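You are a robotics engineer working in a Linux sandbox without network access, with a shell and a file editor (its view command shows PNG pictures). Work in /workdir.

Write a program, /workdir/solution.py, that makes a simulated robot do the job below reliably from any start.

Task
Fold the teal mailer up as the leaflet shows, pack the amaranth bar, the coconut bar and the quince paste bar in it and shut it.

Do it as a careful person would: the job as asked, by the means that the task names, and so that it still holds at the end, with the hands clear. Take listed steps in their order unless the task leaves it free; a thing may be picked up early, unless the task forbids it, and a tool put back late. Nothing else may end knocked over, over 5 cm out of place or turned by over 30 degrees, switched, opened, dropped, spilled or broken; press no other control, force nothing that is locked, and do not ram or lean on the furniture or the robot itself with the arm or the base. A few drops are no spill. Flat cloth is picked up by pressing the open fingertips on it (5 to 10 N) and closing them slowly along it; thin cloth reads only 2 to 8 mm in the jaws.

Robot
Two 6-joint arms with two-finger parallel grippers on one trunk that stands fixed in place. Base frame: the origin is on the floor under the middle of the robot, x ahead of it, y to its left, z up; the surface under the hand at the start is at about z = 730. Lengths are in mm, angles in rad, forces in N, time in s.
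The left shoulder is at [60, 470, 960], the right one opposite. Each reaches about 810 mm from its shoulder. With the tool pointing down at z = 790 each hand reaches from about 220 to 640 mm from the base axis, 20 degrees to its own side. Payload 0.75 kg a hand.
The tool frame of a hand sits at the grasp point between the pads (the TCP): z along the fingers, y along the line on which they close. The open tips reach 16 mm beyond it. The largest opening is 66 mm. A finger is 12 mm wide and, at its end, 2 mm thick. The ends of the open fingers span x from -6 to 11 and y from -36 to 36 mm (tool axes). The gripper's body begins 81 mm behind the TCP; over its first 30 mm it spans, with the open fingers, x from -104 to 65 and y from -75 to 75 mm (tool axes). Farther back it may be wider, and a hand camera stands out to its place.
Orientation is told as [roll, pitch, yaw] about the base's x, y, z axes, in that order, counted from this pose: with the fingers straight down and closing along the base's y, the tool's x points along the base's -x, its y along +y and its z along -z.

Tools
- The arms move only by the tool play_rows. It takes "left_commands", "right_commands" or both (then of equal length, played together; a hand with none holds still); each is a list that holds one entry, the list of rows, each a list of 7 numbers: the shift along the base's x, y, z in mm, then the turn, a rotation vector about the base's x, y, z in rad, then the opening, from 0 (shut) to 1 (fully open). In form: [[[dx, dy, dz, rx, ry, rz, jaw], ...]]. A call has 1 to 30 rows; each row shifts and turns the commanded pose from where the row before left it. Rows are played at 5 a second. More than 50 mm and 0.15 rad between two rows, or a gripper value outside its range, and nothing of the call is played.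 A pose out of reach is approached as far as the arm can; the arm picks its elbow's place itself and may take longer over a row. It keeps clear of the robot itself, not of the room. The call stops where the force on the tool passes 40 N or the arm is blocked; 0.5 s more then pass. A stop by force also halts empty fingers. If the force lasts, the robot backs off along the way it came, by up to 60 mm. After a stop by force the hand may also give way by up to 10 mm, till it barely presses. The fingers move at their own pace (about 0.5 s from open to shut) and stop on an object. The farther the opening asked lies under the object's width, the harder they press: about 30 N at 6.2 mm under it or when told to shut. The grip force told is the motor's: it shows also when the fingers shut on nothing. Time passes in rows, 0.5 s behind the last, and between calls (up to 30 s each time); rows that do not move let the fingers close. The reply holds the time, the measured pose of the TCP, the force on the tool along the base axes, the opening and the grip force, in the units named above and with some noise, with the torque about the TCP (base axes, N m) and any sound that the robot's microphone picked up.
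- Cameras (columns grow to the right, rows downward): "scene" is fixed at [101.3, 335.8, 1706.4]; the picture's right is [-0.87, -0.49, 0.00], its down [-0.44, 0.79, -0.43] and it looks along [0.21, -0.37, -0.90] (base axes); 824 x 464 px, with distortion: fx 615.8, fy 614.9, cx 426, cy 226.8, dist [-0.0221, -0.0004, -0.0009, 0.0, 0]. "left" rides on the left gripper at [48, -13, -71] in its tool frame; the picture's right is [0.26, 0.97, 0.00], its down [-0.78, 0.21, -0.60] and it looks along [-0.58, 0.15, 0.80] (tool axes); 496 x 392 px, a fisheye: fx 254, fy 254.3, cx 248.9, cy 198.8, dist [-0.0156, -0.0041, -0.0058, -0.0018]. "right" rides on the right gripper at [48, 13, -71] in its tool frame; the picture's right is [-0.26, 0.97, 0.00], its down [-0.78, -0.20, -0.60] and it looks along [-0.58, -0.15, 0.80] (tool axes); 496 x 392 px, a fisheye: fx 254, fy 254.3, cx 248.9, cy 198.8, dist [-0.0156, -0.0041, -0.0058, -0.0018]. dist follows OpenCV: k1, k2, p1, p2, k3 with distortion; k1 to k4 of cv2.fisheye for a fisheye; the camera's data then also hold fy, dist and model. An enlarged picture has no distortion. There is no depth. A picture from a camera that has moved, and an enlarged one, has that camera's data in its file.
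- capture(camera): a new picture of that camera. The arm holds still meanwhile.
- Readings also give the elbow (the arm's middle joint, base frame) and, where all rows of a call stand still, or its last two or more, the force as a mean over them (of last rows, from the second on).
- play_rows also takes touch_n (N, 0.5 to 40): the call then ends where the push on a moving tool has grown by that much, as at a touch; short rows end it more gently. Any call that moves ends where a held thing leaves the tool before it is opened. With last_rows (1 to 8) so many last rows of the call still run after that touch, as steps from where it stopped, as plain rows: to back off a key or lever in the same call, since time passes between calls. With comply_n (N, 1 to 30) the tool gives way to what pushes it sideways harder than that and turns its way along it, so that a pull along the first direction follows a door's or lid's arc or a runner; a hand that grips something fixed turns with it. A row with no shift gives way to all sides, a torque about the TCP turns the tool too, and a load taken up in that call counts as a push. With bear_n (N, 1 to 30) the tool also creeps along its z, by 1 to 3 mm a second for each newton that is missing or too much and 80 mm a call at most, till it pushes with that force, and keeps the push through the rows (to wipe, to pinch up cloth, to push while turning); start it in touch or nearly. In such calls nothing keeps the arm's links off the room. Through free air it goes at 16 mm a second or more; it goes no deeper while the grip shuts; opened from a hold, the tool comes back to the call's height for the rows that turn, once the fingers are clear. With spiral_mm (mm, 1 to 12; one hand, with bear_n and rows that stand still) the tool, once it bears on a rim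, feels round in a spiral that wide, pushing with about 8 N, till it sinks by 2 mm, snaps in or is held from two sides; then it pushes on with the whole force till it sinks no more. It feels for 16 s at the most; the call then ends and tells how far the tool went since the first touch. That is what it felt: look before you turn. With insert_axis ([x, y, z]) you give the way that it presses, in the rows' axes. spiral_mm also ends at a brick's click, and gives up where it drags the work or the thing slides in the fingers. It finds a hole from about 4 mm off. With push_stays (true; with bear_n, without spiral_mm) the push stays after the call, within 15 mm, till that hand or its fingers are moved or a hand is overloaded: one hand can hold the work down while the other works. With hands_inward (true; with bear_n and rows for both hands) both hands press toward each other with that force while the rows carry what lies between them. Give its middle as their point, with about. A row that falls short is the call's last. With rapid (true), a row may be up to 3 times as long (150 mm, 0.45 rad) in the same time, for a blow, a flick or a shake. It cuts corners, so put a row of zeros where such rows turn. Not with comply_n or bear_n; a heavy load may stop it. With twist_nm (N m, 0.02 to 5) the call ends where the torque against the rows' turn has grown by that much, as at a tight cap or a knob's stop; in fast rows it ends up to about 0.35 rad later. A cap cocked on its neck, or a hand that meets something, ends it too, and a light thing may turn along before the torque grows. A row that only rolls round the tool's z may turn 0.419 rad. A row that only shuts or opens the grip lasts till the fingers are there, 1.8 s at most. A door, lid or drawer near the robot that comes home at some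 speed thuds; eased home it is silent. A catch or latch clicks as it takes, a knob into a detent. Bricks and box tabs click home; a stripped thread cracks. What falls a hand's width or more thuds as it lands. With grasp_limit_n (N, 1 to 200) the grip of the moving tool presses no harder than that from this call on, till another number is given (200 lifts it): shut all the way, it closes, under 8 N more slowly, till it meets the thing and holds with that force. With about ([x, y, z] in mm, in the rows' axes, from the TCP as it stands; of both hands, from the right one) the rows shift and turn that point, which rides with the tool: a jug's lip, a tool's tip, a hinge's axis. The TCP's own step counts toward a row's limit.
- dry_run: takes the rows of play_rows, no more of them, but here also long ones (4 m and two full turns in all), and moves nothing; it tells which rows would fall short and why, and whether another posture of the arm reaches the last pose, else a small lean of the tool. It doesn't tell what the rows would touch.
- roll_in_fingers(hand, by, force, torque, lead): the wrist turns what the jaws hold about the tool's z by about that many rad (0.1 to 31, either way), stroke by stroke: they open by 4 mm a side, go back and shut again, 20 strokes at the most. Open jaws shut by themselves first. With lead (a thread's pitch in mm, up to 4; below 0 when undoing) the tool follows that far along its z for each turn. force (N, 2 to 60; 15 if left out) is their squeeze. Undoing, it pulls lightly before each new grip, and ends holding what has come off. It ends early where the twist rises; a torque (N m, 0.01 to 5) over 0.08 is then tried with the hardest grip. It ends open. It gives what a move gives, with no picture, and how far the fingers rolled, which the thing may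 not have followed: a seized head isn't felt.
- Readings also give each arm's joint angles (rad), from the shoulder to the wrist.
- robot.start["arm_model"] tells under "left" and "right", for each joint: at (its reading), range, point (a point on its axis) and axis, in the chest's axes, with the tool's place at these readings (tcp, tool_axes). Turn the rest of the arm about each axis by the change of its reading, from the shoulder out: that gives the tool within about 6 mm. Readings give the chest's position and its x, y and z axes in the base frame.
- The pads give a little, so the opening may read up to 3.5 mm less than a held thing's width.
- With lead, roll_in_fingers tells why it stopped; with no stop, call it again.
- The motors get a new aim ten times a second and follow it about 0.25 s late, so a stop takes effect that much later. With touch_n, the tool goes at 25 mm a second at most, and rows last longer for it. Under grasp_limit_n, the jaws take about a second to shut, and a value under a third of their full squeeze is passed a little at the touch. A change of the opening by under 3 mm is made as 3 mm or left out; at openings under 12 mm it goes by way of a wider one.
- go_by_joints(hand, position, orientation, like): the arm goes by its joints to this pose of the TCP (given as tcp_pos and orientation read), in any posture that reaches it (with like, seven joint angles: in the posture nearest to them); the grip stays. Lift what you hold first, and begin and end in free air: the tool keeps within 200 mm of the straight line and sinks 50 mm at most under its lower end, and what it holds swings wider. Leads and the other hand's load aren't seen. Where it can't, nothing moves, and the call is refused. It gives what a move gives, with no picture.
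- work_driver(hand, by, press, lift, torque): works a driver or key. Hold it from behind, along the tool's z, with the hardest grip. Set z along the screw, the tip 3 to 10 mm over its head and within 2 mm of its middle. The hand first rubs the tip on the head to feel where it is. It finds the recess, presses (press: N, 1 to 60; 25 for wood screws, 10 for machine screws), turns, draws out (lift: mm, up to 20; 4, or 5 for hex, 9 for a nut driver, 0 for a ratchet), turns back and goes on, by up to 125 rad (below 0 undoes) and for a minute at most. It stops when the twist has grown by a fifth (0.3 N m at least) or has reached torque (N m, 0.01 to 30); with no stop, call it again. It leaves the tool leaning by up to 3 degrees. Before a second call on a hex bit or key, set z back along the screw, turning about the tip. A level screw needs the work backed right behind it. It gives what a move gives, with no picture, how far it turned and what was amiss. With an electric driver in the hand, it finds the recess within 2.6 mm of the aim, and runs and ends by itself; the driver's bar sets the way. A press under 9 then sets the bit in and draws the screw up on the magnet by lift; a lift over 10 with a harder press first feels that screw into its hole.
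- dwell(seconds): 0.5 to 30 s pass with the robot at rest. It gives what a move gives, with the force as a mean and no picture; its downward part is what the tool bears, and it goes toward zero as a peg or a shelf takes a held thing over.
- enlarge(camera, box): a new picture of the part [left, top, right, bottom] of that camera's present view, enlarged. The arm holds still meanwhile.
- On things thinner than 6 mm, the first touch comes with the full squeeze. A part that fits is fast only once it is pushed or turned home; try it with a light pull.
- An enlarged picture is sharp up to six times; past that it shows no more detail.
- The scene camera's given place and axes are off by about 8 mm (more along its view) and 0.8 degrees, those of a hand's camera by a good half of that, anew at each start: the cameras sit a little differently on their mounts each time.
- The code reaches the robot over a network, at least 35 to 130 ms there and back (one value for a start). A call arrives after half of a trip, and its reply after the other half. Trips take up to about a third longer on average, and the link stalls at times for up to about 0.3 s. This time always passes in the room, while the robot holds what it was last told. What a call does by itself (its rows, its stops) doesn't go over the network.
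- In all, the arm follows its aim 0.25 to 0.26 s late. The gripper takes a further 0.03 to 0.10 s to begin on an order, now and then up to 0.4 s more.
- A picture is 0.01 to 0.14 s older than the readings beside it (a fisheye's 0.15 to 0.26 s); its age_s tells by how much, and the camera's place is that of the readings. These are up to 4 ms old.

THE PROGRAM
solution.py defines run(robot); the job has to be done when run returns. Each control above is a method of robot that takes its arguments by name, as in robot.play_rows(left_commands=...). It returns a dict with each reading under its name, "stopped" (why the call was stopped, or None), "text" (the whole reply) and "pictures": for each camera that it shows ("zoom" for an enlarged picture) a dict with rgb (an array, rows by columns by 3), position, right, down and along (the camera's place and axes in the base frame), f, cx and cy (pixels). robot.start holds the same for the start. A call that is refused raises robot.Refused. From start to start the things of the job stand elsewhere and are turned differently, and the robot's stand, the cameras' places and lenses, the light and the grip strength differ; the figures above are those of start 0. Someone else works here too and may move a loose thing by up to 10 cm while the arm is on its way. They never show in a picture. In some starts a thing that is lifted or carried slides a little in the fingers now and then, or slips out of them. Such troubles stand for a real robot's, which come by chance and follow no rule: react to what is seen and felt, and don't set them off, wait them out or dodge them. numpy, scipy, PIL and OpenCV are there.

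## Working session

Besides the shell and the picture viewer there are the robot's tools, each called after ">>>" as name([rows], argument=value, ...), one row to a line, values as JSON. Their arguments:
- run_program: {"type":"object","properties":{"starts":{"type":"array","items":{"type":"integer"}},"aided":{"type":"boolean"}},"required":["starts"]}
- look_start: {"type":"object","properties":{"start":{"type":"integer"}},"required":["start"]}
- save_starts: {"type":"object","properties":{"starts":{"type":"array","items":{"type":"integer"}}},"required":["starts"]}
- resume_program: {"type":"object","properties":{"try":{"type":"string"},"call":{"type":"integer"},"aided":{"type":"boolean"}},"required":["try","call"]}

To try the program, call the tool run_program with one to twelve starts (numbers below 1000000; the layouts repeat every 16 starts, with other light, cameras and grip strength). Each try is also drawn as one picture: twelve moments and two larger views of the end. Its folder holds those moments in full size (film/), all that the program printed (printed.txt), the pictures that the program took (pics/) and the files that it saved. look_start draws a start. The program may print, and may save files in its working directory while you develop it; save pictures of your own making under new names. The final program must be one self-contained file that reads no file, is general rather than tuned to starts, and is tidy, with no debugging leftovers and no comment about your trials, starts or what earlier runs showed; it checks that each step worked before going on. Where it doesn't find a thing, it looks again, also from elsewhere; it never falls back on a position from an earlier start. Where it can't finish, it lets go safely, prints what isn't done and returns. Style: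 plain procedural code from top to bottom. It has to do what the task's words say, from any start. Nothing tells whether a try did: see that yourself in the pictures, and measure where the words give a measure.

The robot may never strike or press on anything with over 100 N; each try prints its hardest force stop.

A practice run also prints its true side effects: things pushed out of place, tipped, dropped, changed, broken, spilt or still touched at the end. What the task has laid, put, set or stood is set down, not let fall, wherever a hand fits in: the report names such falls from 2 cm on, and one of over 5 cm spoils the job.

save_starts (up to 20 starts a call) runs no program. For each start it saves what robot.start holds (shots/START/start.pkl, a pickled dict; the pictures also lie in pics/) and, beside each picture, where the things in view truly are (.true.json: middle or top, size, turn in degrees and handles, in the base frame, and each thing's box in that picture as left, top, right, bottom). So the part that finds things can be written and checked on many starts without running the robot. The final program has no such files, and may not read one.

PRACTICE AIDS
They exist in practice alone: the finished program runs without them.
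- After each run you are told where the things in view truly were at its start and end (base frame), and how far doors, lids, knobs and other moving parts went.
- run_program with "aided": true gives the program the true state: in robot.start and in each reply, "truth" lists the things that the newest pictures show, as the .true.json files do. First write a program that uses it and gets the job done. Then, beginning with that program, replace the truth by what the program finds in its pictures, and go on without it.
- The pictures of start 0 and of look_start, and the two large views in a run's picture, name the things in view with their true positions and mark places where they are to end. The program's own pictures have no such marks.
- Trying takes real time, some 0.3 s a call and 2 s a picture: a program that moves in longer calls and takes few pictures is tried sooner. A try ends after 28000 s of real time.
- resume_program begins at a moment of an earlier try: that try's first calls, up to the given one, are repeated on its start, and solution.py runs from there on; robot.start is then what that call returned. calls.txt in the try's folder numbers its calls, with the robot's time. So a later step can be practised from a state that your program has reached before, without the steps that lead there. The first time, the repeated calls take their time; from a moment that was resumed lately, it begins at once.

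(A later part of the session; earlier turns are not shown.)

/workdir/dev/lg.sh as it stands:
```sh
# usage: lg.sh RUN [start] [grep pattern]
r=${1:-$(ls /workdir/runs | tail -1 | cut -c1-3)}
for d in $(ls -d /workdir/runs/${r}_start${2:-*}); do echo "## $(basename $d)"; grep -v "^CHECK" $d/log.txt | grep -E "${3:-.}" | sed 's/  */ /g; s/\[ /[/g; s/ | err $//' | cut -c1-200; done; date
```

```bash
cd /workdir; sh dev/lg.sh
```

```text
## 088_start211
STEP 22 shut the lid
[514 t=1119] look l 101 0.95 [0 5 2] (380,-38,-89,t0)
[518 t=1124] forced 83 -0.2 (380,-38,-89,t0) tip [-81 2 64] miss [-1 -2 0] F [0 1 21] w 45.0
[524 t=1133] forced 85 -18.8 (380,-38,-89,t0) tip [-91 -2 46] miss [-9 -6 -19] F [1 1 0] w 45.0
[525 t=1133] holding Ltop=82 (380,-38,-89,t0) tip [-91 -2 46] miss [-9 -6 -19] F [1 1 0] w 45.0
[527 t=1136] look r 116 0.96 [3 -5 0] (380,-38,-89,t0)
[530 t=1145] tipped lid=-30 back=91 (299,-23,-114,t0) tip [40 -17 80] miss [0 1 -3] F [0 2 2] w 0.0
[533 t=1149] look r 16 0.09 [1 6 -2] (299,-22,-113,t0) lid=-37 | err lid=57 tuck=-6
[533 t=1149] look r 22 0.11 [-20 -23 -15] (299,-22,-113,t0) | err lid=65
[533 t=1149] look r 15 0.07 [-22 -1 -10] (299,-22,-113,t0) | err lid=57 tuck=-21
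[533 t=1149] look r 11 0.08 [-2 3 0] (299,-22,-113,t0) | err lid=56
[533 t=1149] look r 10 0.06 [0 6 0] (299,-22,-113,t0) | err lid=55
[533 t=1149] look r 4 0.03 [0 -5 0] (299,-22,-113,t0) | err lid=57
[533 t=1149] AMISS shut the lid | the right camera does not see the mailer as it should lie | at ['shut_lid', 'tip_lid', 'measure']
[543 t=1183] found again lid=-33 Lwing=96 Rwing=94 est (302,-23,-113) (299,-22,-113,t0) 
[546 t=1192] look l 30 0.86 [0 2 0] (299,-22,-113,t0)
[558 t=1212] look r 55 0.92 [-2 -7 0] (379,-44,-90,t0) lid=-40 | err lid=5
[568 t=1227] look l 109 0.96 [-1 4 2] (377,-44,-91,t0)
[572 t=1233] holding Ltop=82 (377,-44,-91,t0) tip [-78 6 67] miss [-1 2 2] F [-2 0 24] w 46.4
[574 t=1238] look r 117 0.94 [5 -5 -1] (377,-44,-90,t0)
[577 t=1247] tipped lid=71 (377,-44,-91,t0) tip [41 -17 84] miss [1 1 0] F [-1 3 3] w 0.0
[580 t=1251] look r 168 0.81 [2 2 3] (377,-44,-91,t0) lid=32
[583 t=1256] look r 117 0.85 [1 1 1] (377,-44,-91,t0) | err Rwing=10
[586 t=1261] lid, lag [1. 2. 2.] lid=43 tuck=88 (377,-44,-90,t0) tip [9 -11 115] miss [-1 -2 -2] F [-5 5 0] w 43.8
[588 t=1264] lid, lag [0. 3. 0.] lid=47 tuck=100 (377,-44,-90,t0) tip [10 -12 111] miss [-1 -4 -2] F [-6 4 1] w 38.4
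[590 t=1266] lid, lag [0. 1. -0.] lid=50 tuck=117 (378,-44,-90,t0) tip [10 -11 106] miss [-1 -4 -1] F [-4 2 1] w 33.4
[592 t=1268] lid, lag [2. -1. -1.] lid=57 tuck=118 (378,-44,-90,t0) tip [8 -16 96] miss [-2 -3 0] F [-6 2 1] w 33.2
[594 t=1270] lid, lag [0. -1. -3.] lid=62 tuck=115 (378,-44,-90,t0) tip [10 -20 88] miss [-2 -2 2] F [-2 0 4] w 33.6
[596 t=1272] lid, lag [-0. -0. -2.] lid=69 tuck=113 (378,-44,-90,t0) tip [10 -24 78] miss [-2 -2 2] F [-1 0 4] w 33.8
[598 t=1275] lid, lag [-2. -5. -1.] lid=71 tuck=103 (378,-44,-90,t0) tip [12 -34 75] miss [0 3 3] F [5 -2 2] w 58.8
[600 t=1276] lid, lag [-2. -2. 1.] lid=82 tuck=97 (378,-44,-90,t0) tip [12 -39 64] miss [1 3 2] F [-1 3 4] w 59.2
[602 t=1278] lid, lag [-2. -2. -1.] lid=88 tuck=92 (378,-44,-90,t0) tip [12 -40 57] miss [2 4 3] F [0 2 5] w 59.2
[604 t=1279] down lid=91 tuck=88 (378,-44,-90,t0) tip [13 -43 53] miss [3 2 -1] F [-1 4 11] w 60.0
[605 t=1279] holding Ltop=82 (378,-44,-90,t0) tip [-73 4 65] miss [-3 2 1] F [-1 1 22] w 46.4
[608 t=1284] left Ltop=82 (378,-44,-90,t0) tip [-149 -10 126] miss [1 0 1] F [2 4 -3] w 46.4
[613 t=1319] look r 224 0.91 [-6 -3 3] (377,-44,-90,t0) | err Rwing=10
END [614 t=1326] (377,-44,-90,t0) Ltop=82 Lwing=95 Louter=90 LFear=89 Linner=97 LBear=90 front=89 lid=91 back=90 tuck=88 Rwing=94 RFear=89 Router=90 Rtop=82 Rinner=97 RBear=90
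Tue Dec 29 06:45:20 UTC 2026
```

```bash
cd /workdir; cp -r src /tmp/src_088; python3 dev/final.py
```

```text
unused top: ['run']
undefined: set()
unused in crease_tuck {'angle'}
attrs never read: set()
2192 lines; >120: 0 >130: []
```

>>> run_program(starts=[212,213,214,215,216,217,218,219,220,221,222,223])

```text
start 212: the program ran to its end; ended at 1210 s after 557 calls; force stops 0; side effects: none; picture: runs/089_start212/film.png
truly, at the start (base frame, mm): teal mailer middle [347.0, -99.0, 731.0], turned -66.0 degrees; amaranth bar middle [437.0, 149.0, 738.0], turned -96.0 degrees; teal mailer inside top [350.0, -97.0, 733.0], turned -66.0 degrees; coconut bar middle [350.0, 193.0, 738.0], turned 164.0 degrees; quince paste bar middle [604.0, 192.0, 738.0], turned -162.0 degrees; teal mailer left inner wall middle [275.0, 64.0, 731.0], turned to -0.0 degrees (shut 90.0, open 0.0); teal mailer left lid wing middle [456.0, 52.0, 731.0], turned to 0.0 degrees (shut 90.0, open 0.0); teal mailer left back ear middle [378.0, 27.0, 731.0], turned to 0.0 degrees (shut 90.0, open 0.0); teal mailer left wall top middle [288.0, 35.0, 731.0], turned to -0.0 degrees (shut 90.0, open 0.0); teal mailer front wall middle [273.0, -131.0, 731.0], turned to 0.0 degrees (shut 90.0, open 0.0); teal mailer right front ear middle [315.0, -225.0, 731.0], turned to -0.0 degrees (shut 90.0, open 0.0); teal mailer right outer wall middle [392.0, -202.0, 731.0], turned to -0.0 degrees (shut 90.0, open 0.0); teal mailer left outer wall middle [301.0, 5.0, 731.0], turned to -0.0 degrees (shut 90.0, open 0.0); teal mailer back wall middle [421.0, -66.0, 731.0], turned to -0.0 degrees (shut 90.0, open 0.0); teal mailer right wall top middle [406.0, -232.0, 731.0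], turned to -0.0 degrees (shut 90.0, open 0.0); teal mailer left front ear middle [233.0, -37.0, 731.0], turned to -0.0 degrees (shut 90.0, open 0.0)
truly, at the end (base frame, mm): teal mailer middle [374.0, -38.0, 731.0], turned -90.0 degrees; amaranth bar middle [372.0, -46.0, 757.0], turned -90.0 degrees; teal mailer inside top [378.0, -38.0, 733.0], turned -90.0 degrees; coconut bar middle [373.0, -46.0, 773.0], turned 90.0 degrees; quince paste bar middle [373.0, -45.0, 741.0], turned 90.0 degrees; folded t-shirt middle [383.0, -435.0, 761.0], turned -89.0 degrees; folded t-shirt middle [375.0, -443.0, 740.0], turned -91.0 degrees; teal mailer right wall top middle [374.0, -119.0, 791.0], turned to 84.6 degrees (shut 90.0, open 0.0); teal mailer left wall top middle [375.0, 42.0, 791.0], turned to 82.4 degrees (shut 90.0, open 0.0); teal mailer right outer wall middle [374.0, -122.0, 761.0], turned to 89.5 degrees (shut 90.0, open 0.0); teal mailer right front ear middle [345.0, -118.0, 760.0], turned to 89.4 degrees (shut 90.0, open 0.0); teal mailer right inner wall middle [374.0, -115.0, 762.0], turned to 94.7 degrees (shut 90.0, open 0.0); teal mailer right lid wing middle [375.0, -107.0, 767.0], turned to 98.1 degrees (shut 90.0, open 0.0); teal mailer right back ear middle [403.0, -118.0, 759.0], turned to 89.5 degrees (shut 90.0, open 0.0); teal mailer left outer wall middle [375.0, 45.0, 761.0], turned to 89.6 degrees (shut 90.0, open 0.0); teal mailer left front ear middle [345.0, 42.0, 760.0], turned to 89.4 degrees (shut 90.0, open 0.0)
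truly, parts that move: teal mailer left inner wall turns from 90 (shut) to 0 (open) degrees: -0 at the start, -0 to 109.4 on the way, 96.9 at the end; teal mailer left lid wing turns from 90 (shut) to 0 (open) degrees: 0 at the start, 0 to 156.1 on the way, 93.4 at the end; teal mailer left back ear turns from 90 (shut) to 0 (open) degrees: 0 at the start, -7.4 to 153.9 on the way, 89.5 at the end; teal mailer left wall top turns from 90 (shut) to 0 (open) degrees: -0 at the start, -0.1 to 89.6 on the way, 82.4 at the end; teal mailer front wall turns from 90 (shut) to 0 (open) degrees: 0 at the start, 0 to 139.4 on the way, 89.1 at the end; teal mailer right front ear turns from 90 (shut) to 0 (open) degrees: -0 at the start, -9.4 to 147.7 on the way, 89.4 at the end; teal mailer right outer wall turns from 90 (shut) to 0 (open) degrees: -0 at the start, -0 to 90.5 on the way, 89.5 at the end; teal mailer left outer wall turns from 90 (shut) to 0 (open) degrees: -0 at the start, -0 to 90.8 on the way, 89.6 at the end

start 213: the program ran to its end; ended at 1167 s after 533 calls; force stops 0; side effects: none; picture: runs/089_start213/film.png
truly, at the start (base frame, mm): teal mailer middle [339.0, -106.0, 731.0], turned -55.0 degrees; amaranth bar middle [634.0, 163.0, 738.0], turned -57.0 degrees; teal mailer inside top [342.0, -104.0, 733.0], turned -55.0 degrees; coconut bar middle [284.0, 167.0, 738.0], turned 32.0 degrees; quince paste bar middle [518.0, 150.0, 738.0], turned -32.0 degrees; teal mailer back wall middle [405.0, -60.0, 731.0], turned to -0.0 degrees (shut 90.0, open 0.0); teal mailer left outer wall middle [274.0, -13.0, 731.0], turned to -0.0 degrees (shut 90.0, open 0.0); teal mailer front wall middle [272.0, -152.0, 731.0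], turned to 0.0 degrees (shut 90.0, open 0.0); teal mailer left back ear middle [346.0, 24.0, 731.0], turned to 0.0 degrees (shut 90.0, open 0.0); teal mailer left front ear middle [215.0, -67.0, 731.0], turned to -0.0 degrees (shut 90.0, open 0.0); teal mailer left wall top middle [255.0, 14.0, 731.0], turned to -0.0 degrees (shut 90.0, open 0.0); teal mailer right outer wall middle [403.0, -199.0, 731.0], turned to -0.0 degrees (shut 90.0, open 0.0); teal mailer right back ear middle [462.0, -145.0, 731.0], turned to 0.0 degrees (shut 90.0, open 0.0); teal mailer lid middle [470.0, -14.0, 731.0], turned to -0.0 degrees (shut 90.0, open 0.0); teal mailer right front ear middle [332.0, -235.0, 731.0], turned to -0.0 degrees (shut 90.0, open 0.0); teal mailer left inner wall middle [237.0, 40.0, 731.0], turned to -0.0 degrees (shut 90.0, open 0.0)
truly, at the end (base frame, mm): teal mailer middle [373.0, -36.0, 731.0], turned -89.0 degrees; amaranth bar middle [372.0, -45.0, 773.0], turned -89.0 degrees; teal mailer inside top [377.0, -36.0, 733.0], turned -89.0 degrees; coconut bar middle [371.0, -42.0, 757.0], turned -89.0 degrees; quince paste bar middle [371.0, -42.0, 741.0], turned -89.0 degrees; folded t-shirt middle [383.0, -435.0, 761.0], turned -89.0 degrees; folded t-shirt middle [375.0, -443.0, 740.0], turned -91.0 degrees; teal mailer right wall top middle [374.0, -116.0, 791.0], turned to 83.7 degrees (shut 90.0, open 0.0); teal mailer left wall top middle [371.0, 44.0, 791.0], turned to 89.6 degrees (shut 90.0, open 0.0); teal mailer right outer wall middle [374.0, -119.0, 761.0], turned to 89.6 degrees (shut 90.0, open 0.0); teal mailer right front ear middle [344.0, -116.0, 760.0], turned to 89.4 degrees (shut 90.0, open 0.0); teal mailer right inner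 wall middle [374.0, -112.0, 763.0], turned to 95.5 degrees (shut 90.0, open 0.0); teal mailer right lid wing middle [375.0, -105.0, 767.0], turned to 96.4 degrees (shut 90.0, open 0.0); teal mailer right back ear middle [402.0, -116.0, 759.0], turned to 89.5 degrees (shut 90.0, open 0.0); teal mailer left outer wall middle [371.0, 48.0, 761.0], turned to 89.5 degrees (shut 90.0, open 0.0); teal mailer left front ear middle [342.0, 44.0, 760.0], turned to 89.4 degrees (shut 90.0, open 0.0)
truly, parts that move: teal mailer back wall turns from 90 (shut) to 0 (open) degrees: -0 at the start, -0 to 94.3 on the way, 90.5 at the end; teal mailer left outer wall turns from 90 (shut) to 0 (open) degrees: -0 at the start, -0 to 90.8 on the way, 89.5 at the end; teal mailer front wall turns from 90 (shut) to 0 (open) degrees: 0 at the start, 0 to 138.9 on the way, 89.1 at the end; teal mailer left back ear turns from 90 (shut) to 0 (open) degrees: 0 at the start, -7.5 to 153.8 on the way, 89.5 at the end; teal mailer left front ear turns from 90 (shut) to 0 (open) degrees: -0 at the start, -8.5 to 148.8 on the way, 89.4 at the end; teal mailer left wall top turns from 90 (shut) to 0 (open) degrees: -0 at the start, -0.1 to 94.1 on the way, 89.6 at the end; teal mailer right outer wall turns from 90 (shut) to 0 (open) degrees: -0 at the start, -0 to 90.5 on the way, 89.6 at the end; teal mailer right back ear turns from 90 (shut) to 0 (open) degrees: 0 at the start, -1.2 to 150 on the way, 89.5 at the end

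start 214: the program ran to its end; ended at 1304 s after 584 calls; force stops 0; side effects: none; picture: runs/089_start214/film.png
truly, at the start (base frame, mm): teal mailer middle [335.0, -59.0, 731.0], turned -71.0 degrees; amaranth bar middle [461.0, 186.0, 738.0], turned 88.0 degrees; teal mailer inside top [339.0, -57.0, 733.0], turned -71.0 degrees; coconut bar middle [308.0, 216.0, 738.0], turned -100.0 degrees; quince paste bar middle [589.0, 168.0, 738.0], turned 136.0 degrees; teal mailer right back ear middle [444.0, -130.0, 731.0], turned to 0.0 degrees (shut 90.0, open 0.0); teal mailer back wall middle [412.0, -32.0, 731.0], turned to -0.0 degrees (shut 90.0, open 0.0); teal mailer right outer wall middle [372.0, -166.0, 731.0], turned to -0.0 degrees (shut 90.0, open 0.0); teal mailer right wall top middle [383.0, -197.0, 731.0], turned to -0.0 degrees (shut 90.0, open 0.0); teal mailer right lid wing middle [518.0, -95.0, 731.0], turned to 0.0 degrees (shut 90.0, open 0.0); teal mailer lid middle [487.0, -7.0, 731.0], turned to -0.0 degrees (shut 90.0, open 0.0); teal mailer right inner wall middle [393.0, -227.0, 731.0], turned to -0.0 degrees (shut 90.0, open 0.0); teal mailer right front ear middle [293.0, -181.0, 731.0], turned to -0.0 degrees (shut 90.0, open 0.0); teal mailer left inner wall middle [278.0, 109.0, 731.0], turned to -0.0 degrees (shut 90.0, open 0.0); teal mailer front wall middle [259.0, -85.0, 731.0], turned to 0.0 degrees (shut 90.0, open 0.0); teal mailer left back ear middle [377.0, 64.0, 731.0], turned to 0.0 degrees (shut 90.0, open 0.0)
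truly, at the end (base frame, mm): teal mailer middle [373.0, -44.0, 732.0], turned -90.0 degrees; amaranth bar middle [370.0, -49.0, 741.0], turned 90.0 degrees; teal mailer inside top [377.0, -44.0, 733.0], turned -90.0 degrees; quince paste bar middle [369.0, -47.0, 757.0], turned 90.0 degrees; folded t-shirt middle [383.0, -385.0, 761.0], turned -89.0 degrees; folded t-shirt middle [375.0, -393.0, 740.0], turned -91.0 degrees; teal mailer right wall top middle [374.0, -124.0, 791.0], turned to 82.9 degrees (shut 90.0, open 0.0); teal mailer right outer wall middle [374.0, -127.0, 761.0], turned to 89.6 degrees (shut 90.0, open 0.0); teal mailer right front ear middle [344.0, -124.0, 760.0], turned to 89.4 degrees (shut 90.0, open 0.0); teal mailer right inner wall middle [373.0, -120.0, 763.0], turned to 96.4 degrees (shut 90.0, open 0.0); teal mailer left wall top middle [372.0, 36.0, 790.0], turned to 94.8 degrees (shut 90.0, open 0.0); teal mailer right lid wing middle [374.0, -113.0, 767.0], turned to 96.6 degrees (shut 90.0, open 0.0); teal mailer left outer wall middle [372.0, 40.0, 761.0], turned to 89.6 degrees (shut 90.0, open 0.0); teal mailer left front ear middle [343.0, 36.0, 760.0], turned to 89.4 degrees (shut 90.0, open 0.0); teal mailer left inner wall middle [372.0, 33.0, 761.0], turned to 84.4 degrees (shut 90.0, open 0.0); teal mailer left lid wing middle [373.0, 27.0, 767.0], turned to 94.3 degrees (shut 90.0, open 0.0)
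truly, parts that move: teal mailer right back ear turns from 90 (shut) to 0 (open) degrees: 0 at the start, -1.2 to 148.1 on the way, 89.5 at the end; teal mailer back wall turns from 90 (shut) to 0 (open) degrees: -0 at the start, -0 to 93.8 on the way, 91.3 at the end; teal mailer right outer wall turns from 90 (shut) to 0 (open) degrees: -0 at the start, -0 to 90.5 on the way, 89.6 at the end; teal mailer right wall top turns from 90 (shut) to 0 (open) degrees: -0 at the start, -0.6 to 98.6 on the way, 82.9 at the end; teal mailer right lid wing turns from 90 (shut) to 0 (open) degrees: 0 at the start, 0 to 163 on the way, 96.6 at the end; teal mailer lid turns from 90 (shut) to 0 (open) degrees: -0 at the start, -79.7 to 91.4 on the way, 91.4 at the end; teal mailer right inner wall turns from 90 (shut) to 0 (open) degrees: -0 at the start, -0 to 109.4 on the way, 96.4 at the end; teal mailer right front ear turns from 90 (shut) to 0 (open) degrees: -0 at the start, -10.1 to 148.3 on the way, 89.4 at the end
shut the lid: the right camera does not see the mailer as it should lie
shut the lid: the left fingers have slipped off the wall

start 215: the program ran to its end; ended at 1175 s after 531 calls; force stops 0; side effects: none; picture: runs/089_start215/film.png
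truly, at the start (base frame, mm): teal mailer middle [331.0, -114.0, 731.0], turned -60.0 degrees; amaranth bar middle [432.0, 159.0, 738.0], turned -179.0 degrees; teal mailer inside top [334.0, -112.0, 733.0], turned -60.0 degrees; coconut bar middle [312.0, 124.0, 738.0], turned -46.0 degrees; quince paste bar middle [577.0, 141.0, 738.0], turned -154.0 degrees; teal mailer back wall middle [401.0, -73.0, 731.0], turned to -0.0 degrees (shut 90.0, open 0.0); teal mailer right back ear middle [451.0, -163.0, 731.0], turned to 0.0 degrees (shut 90.0, open 0.0); teal mailer right outer wall middle [388.0, -212.0, 731.0], turned to -0.0 degrees (shut 90.0, open 0.0); teal mailer right wall top middle [404.0, -240.0, 731.0], turned to -0.0 degrees (shut 90.0, open 0.0); teal mailer front wall middle [261.0, -155.0, 731.0], turned to 0.0 degrees (shut 90.0, open 0.0); teal mailer right front ear middle [313.0, -243.0, 731.0], turned to -0.0 degrees (shut 90.0, open 0.0); teal mailer right lid wing middle [517.0, -114.0, 731.0], turned to 0.0 degrees (shut 90.0, open 0.0); teal mailer lid middle [470.0, -34.0, 731.0], turned to -0.0 degrees (shut 90.0, open 0.0); teal mailer right inner wall middle [420.0, -268.0, 731.0], turned to -0.0 degrees (shut 90.0, open 0.0); teal mailer left back ear middle [348.0, 14.0, 731.0], turned to 0.0 degrees (shut 90.0, open 0.0); teal mailer left outer wall middle [274.0, -16.0, 731.0], turned to -0.0 degrees (shut 90.0, open 0.0)
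truly, at the end (base frame, mm): teal mailer middle [374.0, -38.0, 731.0], turned -91.0 degrees; amaranth bar middle [370.0, -41.0, 741.0], turned 89.0 degrees; teal mailer inside top [378.0, -38.0, 733.0], turned -91.0 degrees; coconut bar middle [371.0, -42.0, 757.0], turned -90.0 degrees; quince paste bar middle [371.0, -47.0, 773.0], turned 90.0 degrees; folded t-shirt middle [383.0, -435.0, 761.0], turned -89.0 degrees; folded t-shirt middle [375.0, -443.0, 740.0], turned -91.0 degrees; teal mailer right wall top middle [372.0, -119.0, 791.0], turned to 82.2 degrees (shut 90.0, open 0.0); teal mailer left wall top middle [375.0, 42.0, 791.0], turned to 82.0 degrees (shut 90.0, open 0.0); teal mailer right outer wall middle [372.0, -122.0, 761.0], turned to 89.6 degrees (shut 90.0, open 0.0); teal mailer right front ear middle [343.0, -118.0, 760.0], turned to 89.4 degrees (shut 90.0, open 0.0); teal mailer right inner wall middle [372.0, -115.0, 763.0], turned to 97.0 degrees (shut 90.0, open 0.0); teal mailer right lid wing middle [374.0, -109.0, 767.0], turned to 93.5 degrees (shut 90.0, open 0.0); teal mailer right back ear middle [401.0, -119.0, 759.0], turned to 89.5 degrees (shut 90.0, open 0.0); teal mailer left outer wall middle [375.0, 45.0, 761.0], turned to 89.6 degrees (shut 90.0, open 0.0); teal mailer left front ear middle [346.0, 42.0, 760.0], turned to 89.4 degrees (shut 90.0, open 0.0)
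truly, parts that move: teal mailer back wall turns from 90 (shut) to 0 (open) degrees: -0 at the start, -0 to 95.1 on the way, 90.7 at the end; teal mailer right back ear turns from 90 (shut) to 0 (open) degrees: 0 at the start, -1.1 to 145.7 on the way, 89.5 at the end; teal mailer right outer wall turns from 90 (shut) to 0 (open) degrees: -0 at the start, -0 to 90.5 on the way, 89.6 at the end; teal mailer right wall top turns from 90 (shut) to 0 (open) degrees: -0 at the start, -0.6 to 98.4 on the way, 82.2 at the end; teal mailer front wall turns from 90 (shut) to 0 (open) degrees: 0 at the start, 0 to 141 on the way, 89.1 at the end; teal mailer right front ear turns from 90 (shut) to 0 (open) degrees: -0 at the start, -12.8 to 149.3 on the way, 89.4 at the end; teal mailer right lid wing turns from 90 (shut) to 0 (open) degrees: 0 at the start, 0 to 163.7 on the way, 93.5 at the end; teal mailer lid turns from 90 (shut) to 0 (open) degrees: -0 at the start, -84.4 to 91.4 on the way, 91.4 at the end

start 216: the program ran to its end; ended at 1245 s after 575 calls; force stops 0; side effects: none; picture: runs/089_start216/film.png
truly, at the start (base frame, mm): teal mailer middle [353.0, -95.0, 731.0], turned -106.0 degrees; amaranth bar middle [435.0, 161.0, 738.0], turned -10.0 degrees; teal mailer inside top [357.0, -96.0, 733.0], turned -106.0 degrees; coconut bar middle [302.0, 189.0, 738.0], turned 3.0 degrees; quince paste bar middle [572.0, 83.0, 738.0], turned -107.0 degrees; teal mailer left inner wall middle [401.0, 76.0, 731.0], turned to -0.0 degrees (shut 90.0, open 0.0); teal mailer left wall top middle [393.0, 45.0, 731.0], turned to -0.0 degrees (shut 90.0, open 0.0); teal mailer left outer wall middle [384.0, 14.0, 731.0], turned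 to -0.0 degrees (shut 90.0, open 0.0); teal mailer left front ear middle [304.0, 25.0, 731.0], turned to -0.0 degrees (shut 90.0, open 0.0); teal mailer front wall middle [276.0, -74.0, 731.0], turned to 0.0 degrees (shut 90.0, open 0.0); teal mailer right outer wall middle [323.0, -204.0, 731.0], turned to -0.0 degrees (shut 90.0, open 0.0); teal mailer back wall middle [432.0, -117.0, 731.0], turned to -0.0 degrees (shut 90.0, open 0.0); teal mailer right front ear middle [249.0, -173.0, 731.0], turned to -0.0 degrees (shut 90.0, open 0.0); teal mailer right wall top middle [314.0, -236.0, 731.0], turned to -0.0 degrees (shut 90.0, open 0.0); teal mailer right back ear middle [402.0, -215.0, 731.0], turned to 0.0 degrees (shut 90.0, open 0.0); teal mailer left back ear middle [458.0, -18.0, 731.0], turned to 0.0 degrees (shut 90.0, open 0.0)
truly, at the end (base frame, mm): teal mailer middle [375.0, -34.0, 731.0], turned -90.0 degrees; amaranth bar middle [373.0, -38.0, 757.0], turned -90.0 degrees; teal mailer inside top [379.0, -34.0, 733.0], turned -90.0 degrees; coconut bar middle [373.0, -38.0, 741.0], turned -90.0 degrees; quince paste bar middle [374.0, -36.0, 773.0], turned -90.0 degrees; folded t-shirt middle [383.0, -435.0, 761.0], turned -89.0 degrees; folded t-shirt middle [375.0, -443.0, 740.0], turned -91.0 degrees; teal mailer right wall top middle [375.0, -115.0, 791.0], turned to 81.5 degrees (shut 90.0, open 0.0); teal mailer left wall top middle [375.0, 46.0, 791.0], turned to 84.1 degrees (shut 90.0, open 0.0); teal mailer right outer wall middle [375.0, -118.0, 761.0], turned to 89.6 degrees (shut 90.0, open 0.0); teal mailer right front ear middle [345.0, -115.0, 760.0], turned to 89.4 degrees (shut 90.0, open 0.0); teal mailer right inner wall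 middle [375.0, -111.0, 763.0], turned to 97.7 degrees (shut 90.0, open 0.0); teal mailer right lid wing middle [376.0, -104.0, 767.0], turned to 95.8 degrees (shut 90.0, open 0.0); teal mailer right back ear middle [403.0, -115.0, 759.0], turned to 89.5 degrees (shut 90.0, open 0.0); teal mailer left outer wall middle [375.0, 49.0, 761.0], turned to 89.6 degrees (shut 90.0, open 0.0); teal mailer left front ear middle [345.0, 46.0, 760.0], turned to 89.4 degrees (shut 90.0, open 0.0)
truly, parts that move: teal mailer left inner wall turns from 90 (shut) to 0 (open) degrees: -0 at the start, -0 to 109.3 on the way, 95.2 at the end; teal mailer left wall top turns from 90 (shut) to 0 (open) degrees: -0 at the start, -0.1 to 90.3 on the way, 84.1 at the end; teal mailer left outer wall turns from 90 (shut) to 0 (open) degrees: -0 at the start, -0 to 90.6 on the way, 89.6 at the end; teal mailer left front ear turns from 90 (shut) to 0 (open) degrees: -0 at the start, -13.3 to 145.7 on the way, 89.4 at the end; teal mailer front wall turns from 90 (shut) to 0 (open) degrees: 0 at the start, 0 to 141.2 on the way, 89.1 at the end; teal mailer right outer wall turns from 90 (shut) to 0 (open) degrees: -0 at the start, -0 to 90.5 on the way, 89.6 at the end; teal mailer back wall turns from 90 (shut) to 0 (open) degrees: -0 at the start, -0 to 94.3 on the way, 90.6 at the end; teal mailer right front ear turns from 90 (shut) to 0 (open) degrees: -0 at the start, -13.3 to 151.4 on the way, 89.4 at the end

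start 217: the program ran to its end; ended at 1218 s after 581 calls; force stops 0; side effects: none; picture: runs/089_start217/film.png
truly, at the start (base frame, mm): teal mailer middle [394.0, -193.0, 731.0], turned -84.0 degrees; amaranth bar middle [535.0, 47.0, 738.0], turned 80.0 degrees; teal mailer inside top [398.0, -193.0, 733.0], turned -84.0 degrees; coconut bar middle [418.0, 49.0, 738.0], turned -9.0 degrees; quince paste bar middle [642.0, 87.0, 738.0], turned 117.0 degrees; teal mailer left inner wall middle [375.0, -16.0, 731.0], turned to -0.0 degrees (shut 90.0, open 0.0); teal mailer left wall top middle [378.0, -48.0, 731.0], turned to -0.0 degrees (shut 90.0, open 0.0); teal mailer left outer wall middle [382.0, -81.0, 731.0], turned to -0.0 degrees (shut 90.0, open 0.0); teal mailer right outer wall middle [406.0, -306.0, 731.0], turned to -0.0 degrees (shut 90.0, open 0.0); teal mailer right wall top middle [409.0, -338.0, 731.0], turned to -0.0 degrees (shut 90.0, open 0.0); teal mailer right front ear middle [325.0, -304.0, 731.0], turned to -0.0 degrees (shut 90.0, open 0.0); teal mailer left front ear middle [304.0, -100.0, 731.0], turned to -0.0 degrees (shut 90.0, open 0.0); teal mailer right back ear middle [484.0, -287.0, 731.0], turned to 0.0 degrees (shut 90.0, open 0.0); teal mailer right inner wall middle [413.0, -370.0, 731.0], turned to -0.0 degrees (shut 90.0, open 0.0); teal mailer front wall middle [314.0, -202.0, 731.0], turned to 0.0 degrees (shut 90.0, open 0.0); teal mailer back wall middle [474.0, -185.0, 731.0], turned to -0.0 degrees (shut 90.0, open 0.0)
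truly, at the end (base frame, mm): teal mailer middle [376.0, -34.0, 731.0], turned -90.0 degrees; amaranth bar middle [375.0, -44.0, 741.0], turned 91.0 degrees; teal mailer inside top [380.0, -34.0, 733.0], turned -90.0 degrees; coconut bar middle [375.0, -41.0, 757.0], turned -90.0 degrees; quince paste bar middle [375.0, -42.0, 773.0], turned 90.0 degrees; teal mailer right wall top middle [377.0, -114.0, 791.0], turned to 80.7 degrees (shut 90.0, open 0.0); folded t-shirt middle [433.0, -485.0, 761.0], turned -89.0 degrees; teal mailer left wall top middle [376.0, 46.0, 791.0], turned to 84.5 degrees (shut 90.0, open 0.0); teal mailer right outer wall middle [377.0, -118.0, 761.0], turned to 89.6 degrees (shut 90.0, open 0.0); teal mailer right front ear middle [347.0, -114.0, 760.0], turned to 89.4 degrees (shut 90.0, open 0.0); teal mailer right inner wall middle [377.0, -111.0, 763.0], turned to 98.6 degrees (shut 90.0, open 0.0); folded t-shirt middle [425.0, -494.0, 740.0], turned -91.0 degrees; teal mailer right lid wing middle [378.0, -104.0, 767.0], turned to 96.7 degrees (shut 90.0, open 0.0); teal mailer right back ear middle [405.0, -114.0, 759.0], turned to 89.5 degrees (shut 90.0, open 0.0); teal mailer left outer wall middle [376.0, 49.0, 761.0], turned to 89.6 degrees (shut 90.0, open 0.0); teal mailer left front ear middle [346.0, 46.0, 760.0], turned to 89.4 degrees (shut 90.0, open 0.0)
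truly, parts that move: teal mailer left inner wall turns from 90 (shut) to 0 (open) degrees: -0 at the start, -0 to 109 on the way, 94.7 at the end; teal mailer left wall top turns from 90 (shut) to 0 (open) degrees: -0 at the start, -0.1 to 93.6 on the way, 84.5 at the end; teal mailer left outer wall turns from 90 (shut) to 0 (open) degrees: -0 at the start, -0 to 90.8 on the way, 89.6 at the end; teal mailer right outer wall turns from 90 (shut) to 0 (open) degrees: -0 at the start, -0 to 90.5 on the way, 89.6 at the end; teal mailer right wall top turns from 90 (shut) to 0 (open) degrees: -0 at the start, -1.3 to 98.7 on the way, 80.7 at the end; teal mailer right front ear turns from 90 (shut) to 0 (open) degrees: -0 at the start, -11.8 to 147.6 on the way, 89.4 at the end; teal mailer left front ear turns from 90 (shut) to 0 (open) degrees: -0 at the start, -11.8 to 143.6 on the way, 89.4 at the end; teal mailer right back ear turns from 90 (shut) to 0 (open) degrees: 0 at the start, -1.2 to 148.8 on the way, 89.5 at the end

start 218: the program ran to its end; ended at 1382 s after 629 calls; force stops 0; side effects: none; picture: runs/089_start218/film.png
truly, at the start (base frame, mm): teal mailer middle [424.0, -62.0, 731.0], turned 160.0 degrees; amaranth bar middle [550.0, 112.0, 738.0], turned -71.0 degrees; teal mailer inside top [423.0, -66.0, 733.0], turned 160.0 degrees; coconut bar middle [402.0, 129.0, 738.0], turned 141.0 degrees; quince paste bar middle [631.0, 82.0, 738.0], turned 107.0 degrees; teal mailer back wall middle [397.0, -139.0, 731.0], turned to -0.0 degrees (shut 90.0, open 0.0); teal mailer right back ear middle [301.0, -102.0, 731.0], turned to 0.0 degrees (shut 90.0, open 0.0); teal mailer lid middle [369.0, -213.0, 731.0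], turned to -0.0 degrees (shut 90.0, open 0.0); teal mailer left back ear middle [493.0, -172.0, 731.0], turned to 0.0 degrees (shut 90.0, open 0.0); teal mailer right outer wall middle [318.0, -23.0, 731.0], turned to -0.0 degrees (shut 90.0, open 0.0); teal mailer left outer wall middle [531.0, -101.0, 731.0], turned to -0.0 degrees (shut 90.0, open 0.0); teal mailer front wall middle [452.0, 13.0, 731.0], turned to 0.0 degrees (shut 90.0, open 0.0); teal mailer right lid wing middle [281.0, -181.0, 731.0], turned to 0.0 degrees (shut 90.0, open 0.0); teal mailer left lid wing middle [457.0, -245.0, 731.0], turned to 0.0 degrees (shut 90.0, open 0.0); teal mailer right wall top middle [288.0, -12.0, 731.0], turned to -0.0 degrees (shut 90.0, open 0.0); teal mailer left wall top middle [561.0, -112.0, 731.0], turned to -0.0 degrees (shut 90.0, open 0.0)
truly, at the end (base frame, mm): teal mailer middle [370.0, -34.0, 732.0], turned -89.0 degrees; teal mailer inside top [374.0, -34.0, 733.0], turned -89.0 degrees; folded t-shirt middle [383.0, -485.0, 761.0], turned -89.0 degrees; teal mailer right wall top middle [371.0, -114.0, 791.0], turned to 82.4 degrees (shut 90.0, open 0.0); teal mailer left wall top middle [369.0, 47.0, 790.0], turned to 94.9 degrees (shut 90.0, open 0.0); folded t-shirt middle [375.0, -493.0, 740.0], turned -91.0 degrees; teal mailer right outer wall middle [371.0, -117.0, 761.0], turned to 89.6 degrees (shut 90.0, open 0.0); teal mailer right front ear middle [342.0, -114.0, 760.0], turned to 89.4 degrees (shut 90.0, open 0.0); teal mailer right inner wall middle [371.0, -110.0, 763.0], turned to 96.8 degrees (shut 90.0, open 0.0); teal mailer right lid wing middle [372.0, -103.0, 767.0], turned to 98.1 degrees (shut 90.0, open 0.0); teal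 mailer left outer wall middle [369.0, 50.0, 761.0], turned to 89.6 degrees (shut 90.0, open 0.0); teal mailer left front ear middle [340.0, 46.0, 760.0], turned to 89.4 degrees (shut 90.0, open 0.0); teal mailer left inner wall middle [369.0, 43.0, 761.0], turned to 84.4 degrees (shut 90.0, open 0.0); teal mailer left lid wing middle [371.0, 37.0, 767.0], turned to 93.0 degrees (shut 90.0, open 0.0); teal mailer lid middle [371.0, -34.0, 788.0], turned to 91.5 degrees (shut 90.0, open 0.0); teal mailer front wall middle [318.0, -34.0, 761.0], turned to 89.2 degrees (shut 90.0, open 0.0)
truly, parts that move: teal mailer back wall turns from 90 (shut) to 0 (open) degrees: -0 at the start, -0 to 94 on the way, 91.2 at the end; teal mailer right back ear turns from 90 (shut) to 0 (open) degrees: 0 at the start, -1.2 to 147.7 on the way, 89.5 at the end; teal mailer lid turns from 90 (shut) to 0 (open) degrees: -0 at the start, -82.8 to 91.5 on the way, 91.5 at the end; teal mailer left back ear turns from 90 (shut) to 0 (open) degrees: 0 at the start, -7.6 to 152.8 on the way, 89.5 at the end; teal mailer right outer wall turns from 90 (shut) to 0 (open) degrees: -0 at the start, -0.1 to 90.5 on the way, 89.6 at the end; teal mailer left outer wall turns from 90 (shut) to 0 (open) degrees: -0 at the start, -0 to 90.6 on the way, 89.6 at the end; teal mailer front wall turns from 90 (shut) to 0 (open) degrees: 0 at the start, 0 to 138.5 on the way, 89.2 at the end; teal mailer right lid wing turns from 90 (shut) to 0 (open) degrees: 0 at the start, 0 to 163.9 on the way, 98.1 at the end
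shut the lid: the lid does not stay shut

start 219: the program ran to its end; ended at 1194 s after 549 calls; force stops 0; side effects: none; picture: runs/089_start219/film.png
truly, at the start (base frame, mm): teal mailer middle [365.0, -45.0, 731.0], turned -114.0 degrees; amaranth bar middle [546.0, 122.0, 738.0], turned -85.0 degrees; teal mailer inside top [369.0, -47.0, 733.0], turned -114.0 degrees; coconut bar middle [341.0, 176.0, 738.0], turned -9.0 degrees; quince paste bar middle [637.0, 127.0, 738.0], turned 133.0 degrees; teal mailer left inner wall middle [439.0, 117.0, 731.0], turned to -0.0 degrees (shut 90.0, open 0.0); teal mailer left wall top middle [426.0, 88.0, 731.0], turned to -0.0 degrees (shut 90.0, open 0.0); teal mailer right outer wall middle [319.0, -148.0, 731.0], turned to -0.0 degrees (shut 90.0, open 0.0); teal mailer right wall top middle [305.0, -178.0, 731.0], turned to -0.0 degrees (shut 90.0, open 0.0); teal mailer left front ear middle [335.0, 81.0, 731.0], turned to -0.0 degrees (shut 90.0, open 0.0); teal mailer right back ear middle [395.0, -171.0, 731.0], turned to 0.0 degrees (shut 90.0, open 0.0); teal mailer right inner wall middle [292.0, -207.0, 731.0], turned to -0.0 degrees (shut 90.0, open 0.0); teal mailer left outer wall middle [412.0, 58.0, 731.0], turned to -0.0 degrees (shut 90.0, open 0.0); teal mailer right front ear middle [250.0, -105.0, 731.0], turned to -0.0 degrees (shut 90.0, open 0.0); teal mailer back wall middle [439.0, -78.0, 731.0], turned to -0.0 degrees (shut 90.0, open 0.0); teal mailer front wall middle [292.0, -12.0, 731.0], turned to 0.0 degrees (shut 90.0, open 0.0)
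truly, at the end (base frame, mm): teal mailer middle [382.0, -30.0, 731.0], turned -90.0 degrees; amaranth bar middle [382.0, -38.0, 757.0], turned -90.0 degrees; teal mailer inside top [386.0, -30.0, 733.0], turned -90.0 degrees; coconut bar middle [381.0, -39.0, 741.0], turned -90.0 degrees; quince paste bar middle [379.0, -42.0, 773.0], turned 90.0 degrees; folded t-shirt middle [433.0, -435.0, 761.0], turned -89.0 degrees; folded t-shirt middle [425.0, -443.0, 740.0], turned -91.0 degrees; teal mailer right wall top middle [382.0, -110.0, 791.0], turned to 82.4 degrees (shut 90.0, open 0.0); teal mailer left wall top middle [382.0, 50.0, 791.0], turned to 82.8 degrees (shut 90.0, open 0.0); teal mailer right outer wall middle [382.0, -113.0, 761.0], turned to 89.6 degrees (shut 90.0, open 0.0); teal mailer right front ear middle [353.0, -110.0, 760.0], turned to 89.4 degrees (shut 90.0, open 0.0); teal mailer right inner wall middle [382.0, -106.0, 763.0], turned to 96.8 degrees (shut 90.0, open 0.0); teal mailer right lid wing middle [383.0, -99.0, 767.0], turned to 97.6 degrees (shut 90.0, open 0.0); teal mailer right back ear middle [410.0, -110.0, 759.0], turned to 89.5 degrees (shut 90.0, open 0.0); teal mailer left outer wall middle [382.0, 54.0, 761.0], turned to 89.6 degrees (shut 90.0, open 0.0); teal mailer left front ear middle [353.0, 50.0, 760.0], turned to 89.4 degrees (shut 90.0, open 0.0)
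truly, parts that move: teal mailer left inner wall turns from 90 (shut) to 0 (open) degrees: -0 at the start, -0 to 102.9 on the way, 96.4 at the end; teal mailer left wall top turns from 90 (shut) to 0 (open) degrees: -0 at the start, -0.1 to 90.6 on the way, 82.8 at the end; teal mailer right outer wall turns from 90 (shut) to 0 (open) degrees: -0 at the start, -0.1 to 90.5 on the way, 89.6 at the end; teal mailer right wall top turns from 90 (shut) to 0 (open) degrees: -0 at the start, -0.3 to 98.4 on the way, 82.4 at the end; teal mailer left front ear turns from 90 (shut) to 0 (open) degrees: -0 at the start, -10.2 to 148.3 on the way, 89.4 at the end; teal mailer right back ear turns from 90 (shut) to 0 (open) degrees: 0 at the start, -1.2 to 146.8 on the way, 89.5 at the end; teal mailer right inner wall turns from 90 (shut) to 0 (open) degrees: -0 at the start, -0.3 to 108.8 on the way, 96.8 at the end; teal mailer left outer wall turns from 90 (shut) to 0 (open) degrees: -0 at the start, -0 to 90.6 on the way, 89.6 at the end

start 220: the program ran to its end; ended at 1262 s after 582 calls; force stops 0; side effects: none; picture: runs/089_start220/film.png
truly, at the start (base frame, mm): teal mailer middle [313.0, -87.0, 731.0], turned -76.0 degrees; amaranth bar middle [416.0, 150.0, 738.0], turned 25.0 degrees; teal mailer inside top [317.0, -86.0, 733.0], turned -76.0 degrees; coconut bar middle [271.0, 211.0, 738.0], turned -177.0 degrees; quince paste bar middle [523.0, 119.0, 738.0], turned -54.0 degrees; teal mailer back wall middle [392.0, -67.0, 731.0], turned to -0.0 degrees (shut 90.0, open 0.0); teal mailer right outer wall middle [341.0, -197.0, 731.0], turned to -0.0 degrees (shut 90.0, open 0.0); teal mailer right back ear middle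 [415.0, -167.0, 731.0], turned to 0.0 degrees (shut 90.0, open 0.0); teal mailer front wall middle [235.0, -107.0, 731.0], turned to 0.0 degrees (shut 90.0, open 0.0); teal mailer right wall top middle [349.0, -229.0, 731.0], turned to -0.0 degrees (shut 90.0, open 0.0); teal mailer right front ear middle [261.0, -206.0, 731.0], turned to -0.0 degrees (shut 90.0, open 0.0); teal mailer left back ear middle [365.0, 31.0, 731.0], turned to 0.0 degrees (shut 90.0, open 0.0); teal mailer lid middle [469.0, -48.0, 731.0], turned to -0.0 degrees (shut 90.0, open 0.0); teal mailer left outer wall middle [286.0, 22.0, 731.0], turned to -0.0 degrees (shut 90.0, open 0.0); teal mailer right lid wing middle [492.0, -139.0, 731.0], turned to 0.0 degrees (shut 90.0, open 0.0); teal mailer right inner wall middle [357.0, -260.0, 731.0], turned to -0.0 degrees (shut 90.0, open 0.0)
truly, at the end (base frame, mm): teal mailer middle [379.0, -31.0, 731.0], turned -89.0 degrees; amaranth bar middle [377.0, -37.0, 773.0], turned -90.0 degrees; teal mailer inside top [383.0, -31.0, 733.0], turned -89.0 degrees; coconut bar middle [377.0, -33.0, 741.0], turned 91.0 degrees; quince paste bar middle [378.0, -36.0, 757.0], turned -89.0 degrees; folded t-shirt middle [333.0, -385.0, 761.0], turned -89.0 degrees; folded t-shirt middle [325.0, -393.0, 740.0], turned -91.0 degrees; teal mailer right wall top middle [379.0, -111.0, 791.0], turned to 82.6 degrees (shut 90.0, open 0.0); teal mailer left wall top middle [378.0, 49.0, 791.0], turned to 81.9 degrees (shut 90.0, open 0.0); teal mailer right outer wall middle [379.0, -115.0, 761.0], turned to 89.6 degrees (shut 90.0, open 0.0); teal mailer right front ear middle [350.0, -112.0, 760.0], turned to 89.4 degrees (shut 90.0, open 0.0); teal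 mailer right inner wall middle [379.0, -108.0, 763.0], turned to 96.6 degrees (shut 90.0, open 0.0); teal mailer right lid wing middle [380.0, -101.0, 767.0], turned to 94.6 degrees (shut 90.0, open 0.0); teal mailer right back ear middle [408.0, -111.0, 759.0], turned to 89.5 degrees (shut 90.0, open 0.0); teal mailer left outer wall middle [378.0, 52.0, 761.0], turned to 89.6 degrees (shut 90.0, open 0.0); teal mailer left front ear middle [349.0, 49.0, 760.0], turned to 89.4 degrees (shut 90.0, open 0.0)
truly, parts that move: teal mailer back wall turns from 90 (shut) to 0 (open) degrees: -0 at the start, -0 to 93.7 on the way, 90.6 at the end; teal mailer right outer wall turns from 90 (shut) to 0 (open) degrees: -0 at the start, -0 to 90.5 on the way, 89.6 at the end; teal mailer right back ear turns from 90 (shut) to 0 (open) degrees: 0 at the start, -1.1 to 146.6 on the way, 89.5 at the end; teal mailer front wall turns from 90 (shut) to 0 (open) degrees: 0 at the start, 0 to 139.2 on the way, 89.1 at the end; teal mailer right wall top turns from 90 (shut) to 0 (open) degrees: -0 at the start, -0.8 to 98.6 on the way, 82.6 at the end; teal mailer right front ear turns from 90 (shut) to 0 (open) degrees: -0 at the start, -9.1 to 143.7 on the way, 89.4 at the end; teal mailer left back ear turns from 90 (shut) to 0 (open) degrees: 0 at the start, -8 to 154.7 on the way, 89.5 at the end; teal mailer lid turns from 90 (shut) to 0 (open) degrees: -0 at the start, -83.9 to 91.4 on the way, 91.4 at the end

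start 221: the program ran to its end; ended at 1258 s after 583 calls; force stops 0; side effects: none; picture: runs/089_start221/film.png
truly, at the start (base frame, mm): teal mailer middle [391.0, -138.0, 731.0], turned -117.0 degrees; amaranth bar middle [449.0, 93.0, 738.0], turned 7.0 degrees; teal mailer inside top [394.0, -140.0, 733.0], turned -117.0 degrees; coconut bar middle [302.0, 123.0, 738.0], turned -92.0 degrees; quince paste bar middle [443.0, 161.0, 738.0], turned -13.0 degrees; teal mailer back wall middle [463.0, -175.0, 731.0], turned to -0.0 degrees (shut 90.0, open 0.0); teal mailer right outer wall middle [340.0, -239.0, 731.0], turned to -0.0 degrees (shut 90.0, open 0.0); teal mailer front wall middle [319.0, -102.0, 731.0], turned to 0.0 degrees (shut 90.0, open 0.0); teal mailer right back ear middle [415.0, -266.0, 731.0], turned to 0.0 degrees (shut 90.0, open 0.0); teal mailer right front ear middle [274.0, -194.0, 731.0], turned to -0.0 degrees (shut 90.0, open 0.0); teal mailer right wall top middle [325.0, -269.0, 731.0], turned to -0.0 degrees (shut 90.0, open 0.0); teal mailer left outer wall middle [442.0, -38.0, 731.0], turned to -0.0 degrees (shut 90.0, open 0.0); teal mailer left back ear middle [508.0, -83.0, 731.0], turned to 0.0 degrees (shut 90.0, open 0.0); teal mailer right inner wall middle [310.0, -297.0, 731.0], turned to -0.0 degrees (shut 90.0, open 0.0); teal mailer left front ear middle [366.0, -11.0, 731.0], turned to -0.0 degrees (shut 90.0, open 0.0); teal mailer lid middle [534.0, -211.0, 731.0], turned to -0.0 degrees (shut 90.0, open 0.0)
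truly, at the end (base frame, mm): teal mailer middle [373.0, -32.0, 731.0], turned -89.0 degrees; amaranth bar middle [371.0, -37.0, 773.0], turned -89.0 degrees; teal mailer inside top [377.0, -32.0, 733.0], turned -89.0 degrees; coconut bar middle [371.0, -42.0, 757.0], turned -89.0 degrees; quince paste bar middle [371.0, -40.0, 741.0], turned -88.0 degrees; folded t-shirt middle [383.0, -435.0, 761.0], turned -89.0 degrees; folded t-shirt middle [375.0, -443.0, 740.0], turned -91.0 degrees; teal mailer right wall top middle [375.0, -112.0, 791.0], turned to 82.5 degrees (shut 90.0, open 0.0); teal mailer left wall top middle [372.0, 48.0, 791.0], turned to 82.2 degrees (shut 90.0, open 0.0); teal mailer right outer wall middle [375.0, -115.0, 761.0], turned to 89.6 degrees (shut 90.0, open 0.0); teal mailer right front ear middle [346.0, -113.0, 760.0], turned to 89.4 degrees (shut 90.0, open 0.0); teal mailer right inner wall middle [375.0, -108.0, 763.0], turned to 96.7 degrees (shut 90.0, open 0.0); teal mailer right lid wing middle [376.0, -101.0, 767.0], turned to 96.8 degrees (shut 90.0, open 0.0); teal mailer right back ear middle [403.0, -111.0, 759.0], turned to 89.5 degrees (shut 90.0, open 0.0); teal mailer left outer wall middle [372.0, 52.0, 761.0], turned to 89.6 degrees (shut 90.0, open 0.0); teal mailer left front ear middle [342.0, 48.0, 760.0], turned to 89.4 degrees (shut 90.0, open 0.0)
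truly, parts that move: teal mailer back wall turns from 90 (shut) to 0 (open) degrees: -0 at the start, -0 to 93.1 on the way, 90.5 at the end; teal mailer right outer wall turns from 90 (shut) to 0 (open) degrees: -0 at the start, -0 to 90.5 on the way, 89.6 at the end; teal mailer front wall turns from 90 (shut) to 0 (open) degrees: 0 at the start, 0 to 141.1 on the way, 89.1 at the end; teal mailer right back ear turns from 90 (shut) to 0 (open) degrees: 0 at the start, -1.2 to 149.1 on the way, 89.5 at the end; teal mailer right front ear turns from 90 (shut) to 0 (open) degrees: -0 at the start, -13.1 to 144 on the way, 89.4 at the end; teal mailer right wall top turns from 90 (shut) to 0 (open) degrees: -0 at the start, -0.5 to 98.2 on the way, 82.5 at the end; teal mailer left outer wall turns from 90 (shut) to 0 (open) degrees: -0 at the start, -0 to 90.5 on the way, 89.6 at the end; teal mailer left back ear turns from 90 (shut) to 0 (open) degrees: 0 at the start, -6.8 to 157.1 on the way, 89.5 at the end

start 222: the program ran to its end; ended at 1238 s after 577 calls; force stops 0; side effects: none; picture: runs/089_start222/film.png
truly, at the start (base frame, mm): teal mailer middle [438.0, -93.0, 731.0], turned -130.0 degrees; amaranth bar middle [334.0, 78.0, 738.0], turned -100.0 degrees; teal mailer inside top [441.0, -96.0, 733.0], turned -130.0 degrees; coconut bar middle [259.0, 122.0, 738.0], turned 108.0 degrees; quince paste bar middle [597.0, 139.0, 738.0], turned 160.0 degrees; teal mailer right outer wall middle [365.0, -180.0, 731.0], turned to -0.0 degrees (shut 90.0, open 0.0); teal mailer right wall top middle [344.0, -205.0, 731.0], turned to -0.0 degrees (shut 90.0, open 0.0); teal mailer right back ear middle [433.0, -223.0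, 731.0], turned to 0.0 degrees (shut 90.0, open 0.0); teal mailer right inner wall middle [323.0, -229.0, 731.0], turned to -0.0 degrees (shut 90.0, open 0.0); teal mailer right front ear middle [311.0, -120.0, 731.0], turned to -0.0 degrees (shut 90.0, open 0.0); teal mailer back wall middle [500.0, -146.0, 731.0], turned to -0.0 degrees (shut 90.0, open 0.0); teal mailer front wall middle [376.0, -41.0, 731.0], turned to 0.0 degrees (shut 90.0, open 0.0); teal mailer right lid wing middle [500.0, -268.0, 731.0], turned to 0.0 degrees (shut 90.0, open 0.0); teal mailer lid middle [561.0, -197.0, 731.0], turned to -0.0 degrees (shut 90.0, open 0.0); teal mailer left outer wall middle [511.0, -7.0, 731.0], turned to -0.0 degrees (shut 90.0, open 0.0); teal mailer left back ear middle [565.0, -66.0, 731.0], turned to 0.0 degrees (shut 90.0, open 0.0)
truly, at the end (base frame, mm): teal mailer middle [371.0, -28.0, 731.0], turned -89.0 degrees; amaranth bar middle [369.0, -35.0, 757.0], turned -88.0 degrees; teal mailer inside top [375.0, -27.0, 733.0], turned -89.0 degrees; coconut bar middle [370.0, -36.0, 741.0], turned 92.0 degrees; quince paste bar middle [370.0, -35.0, 773.0], turned 91.0 degrees; folded t-shirt middle [383.0, -485.0, 761.0], turned -89.0 degrees; teal mailer right wall top middle [373.0, -108.0, 791.0], turned to 82.2 degrees (shut 90.0, open 0.0); teal mailer left wall top middle [370.0, 53.0, 791.0], turned to 81.5 degrees (shut 90.0, open 0.0); folded t-shirt middle [375.0, -493.0, 740.0], turned -91.0 degrees; teal mailer right outer wall middle [373.0, -111.0, 761.0], turned to 89.6 degrees (shut 90.0, open 0.0); teal mailer right front ear middle [343.0, -108.0, 760.0], turned to 89.4 degrees (shut 90.0, open 0.0); teal mailer right inner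 wall middle [373.0, -104.0, 763.0], turned to 97.1 degrees (shut 90.0, open 0.0); teal mailer left outer wall middle [370.0, 56.0, 761.0], turned to 89.6 degrees (shut 90.0, open 0.0); teal mailer right lid wing middle [373.0, -97.0, 767.0], turned to 96.1 degrees (shut 90.0, open 0.0); teal mailer left front ear middle [341.0, 52.0, 760.0], turned to 89.4 degrees (shut 90.0, open 0.0); teal mailer right back ear middle [401.0, -107.0, 759.0], turned to 89.5 degrees (shut 90.0, open 0.0)
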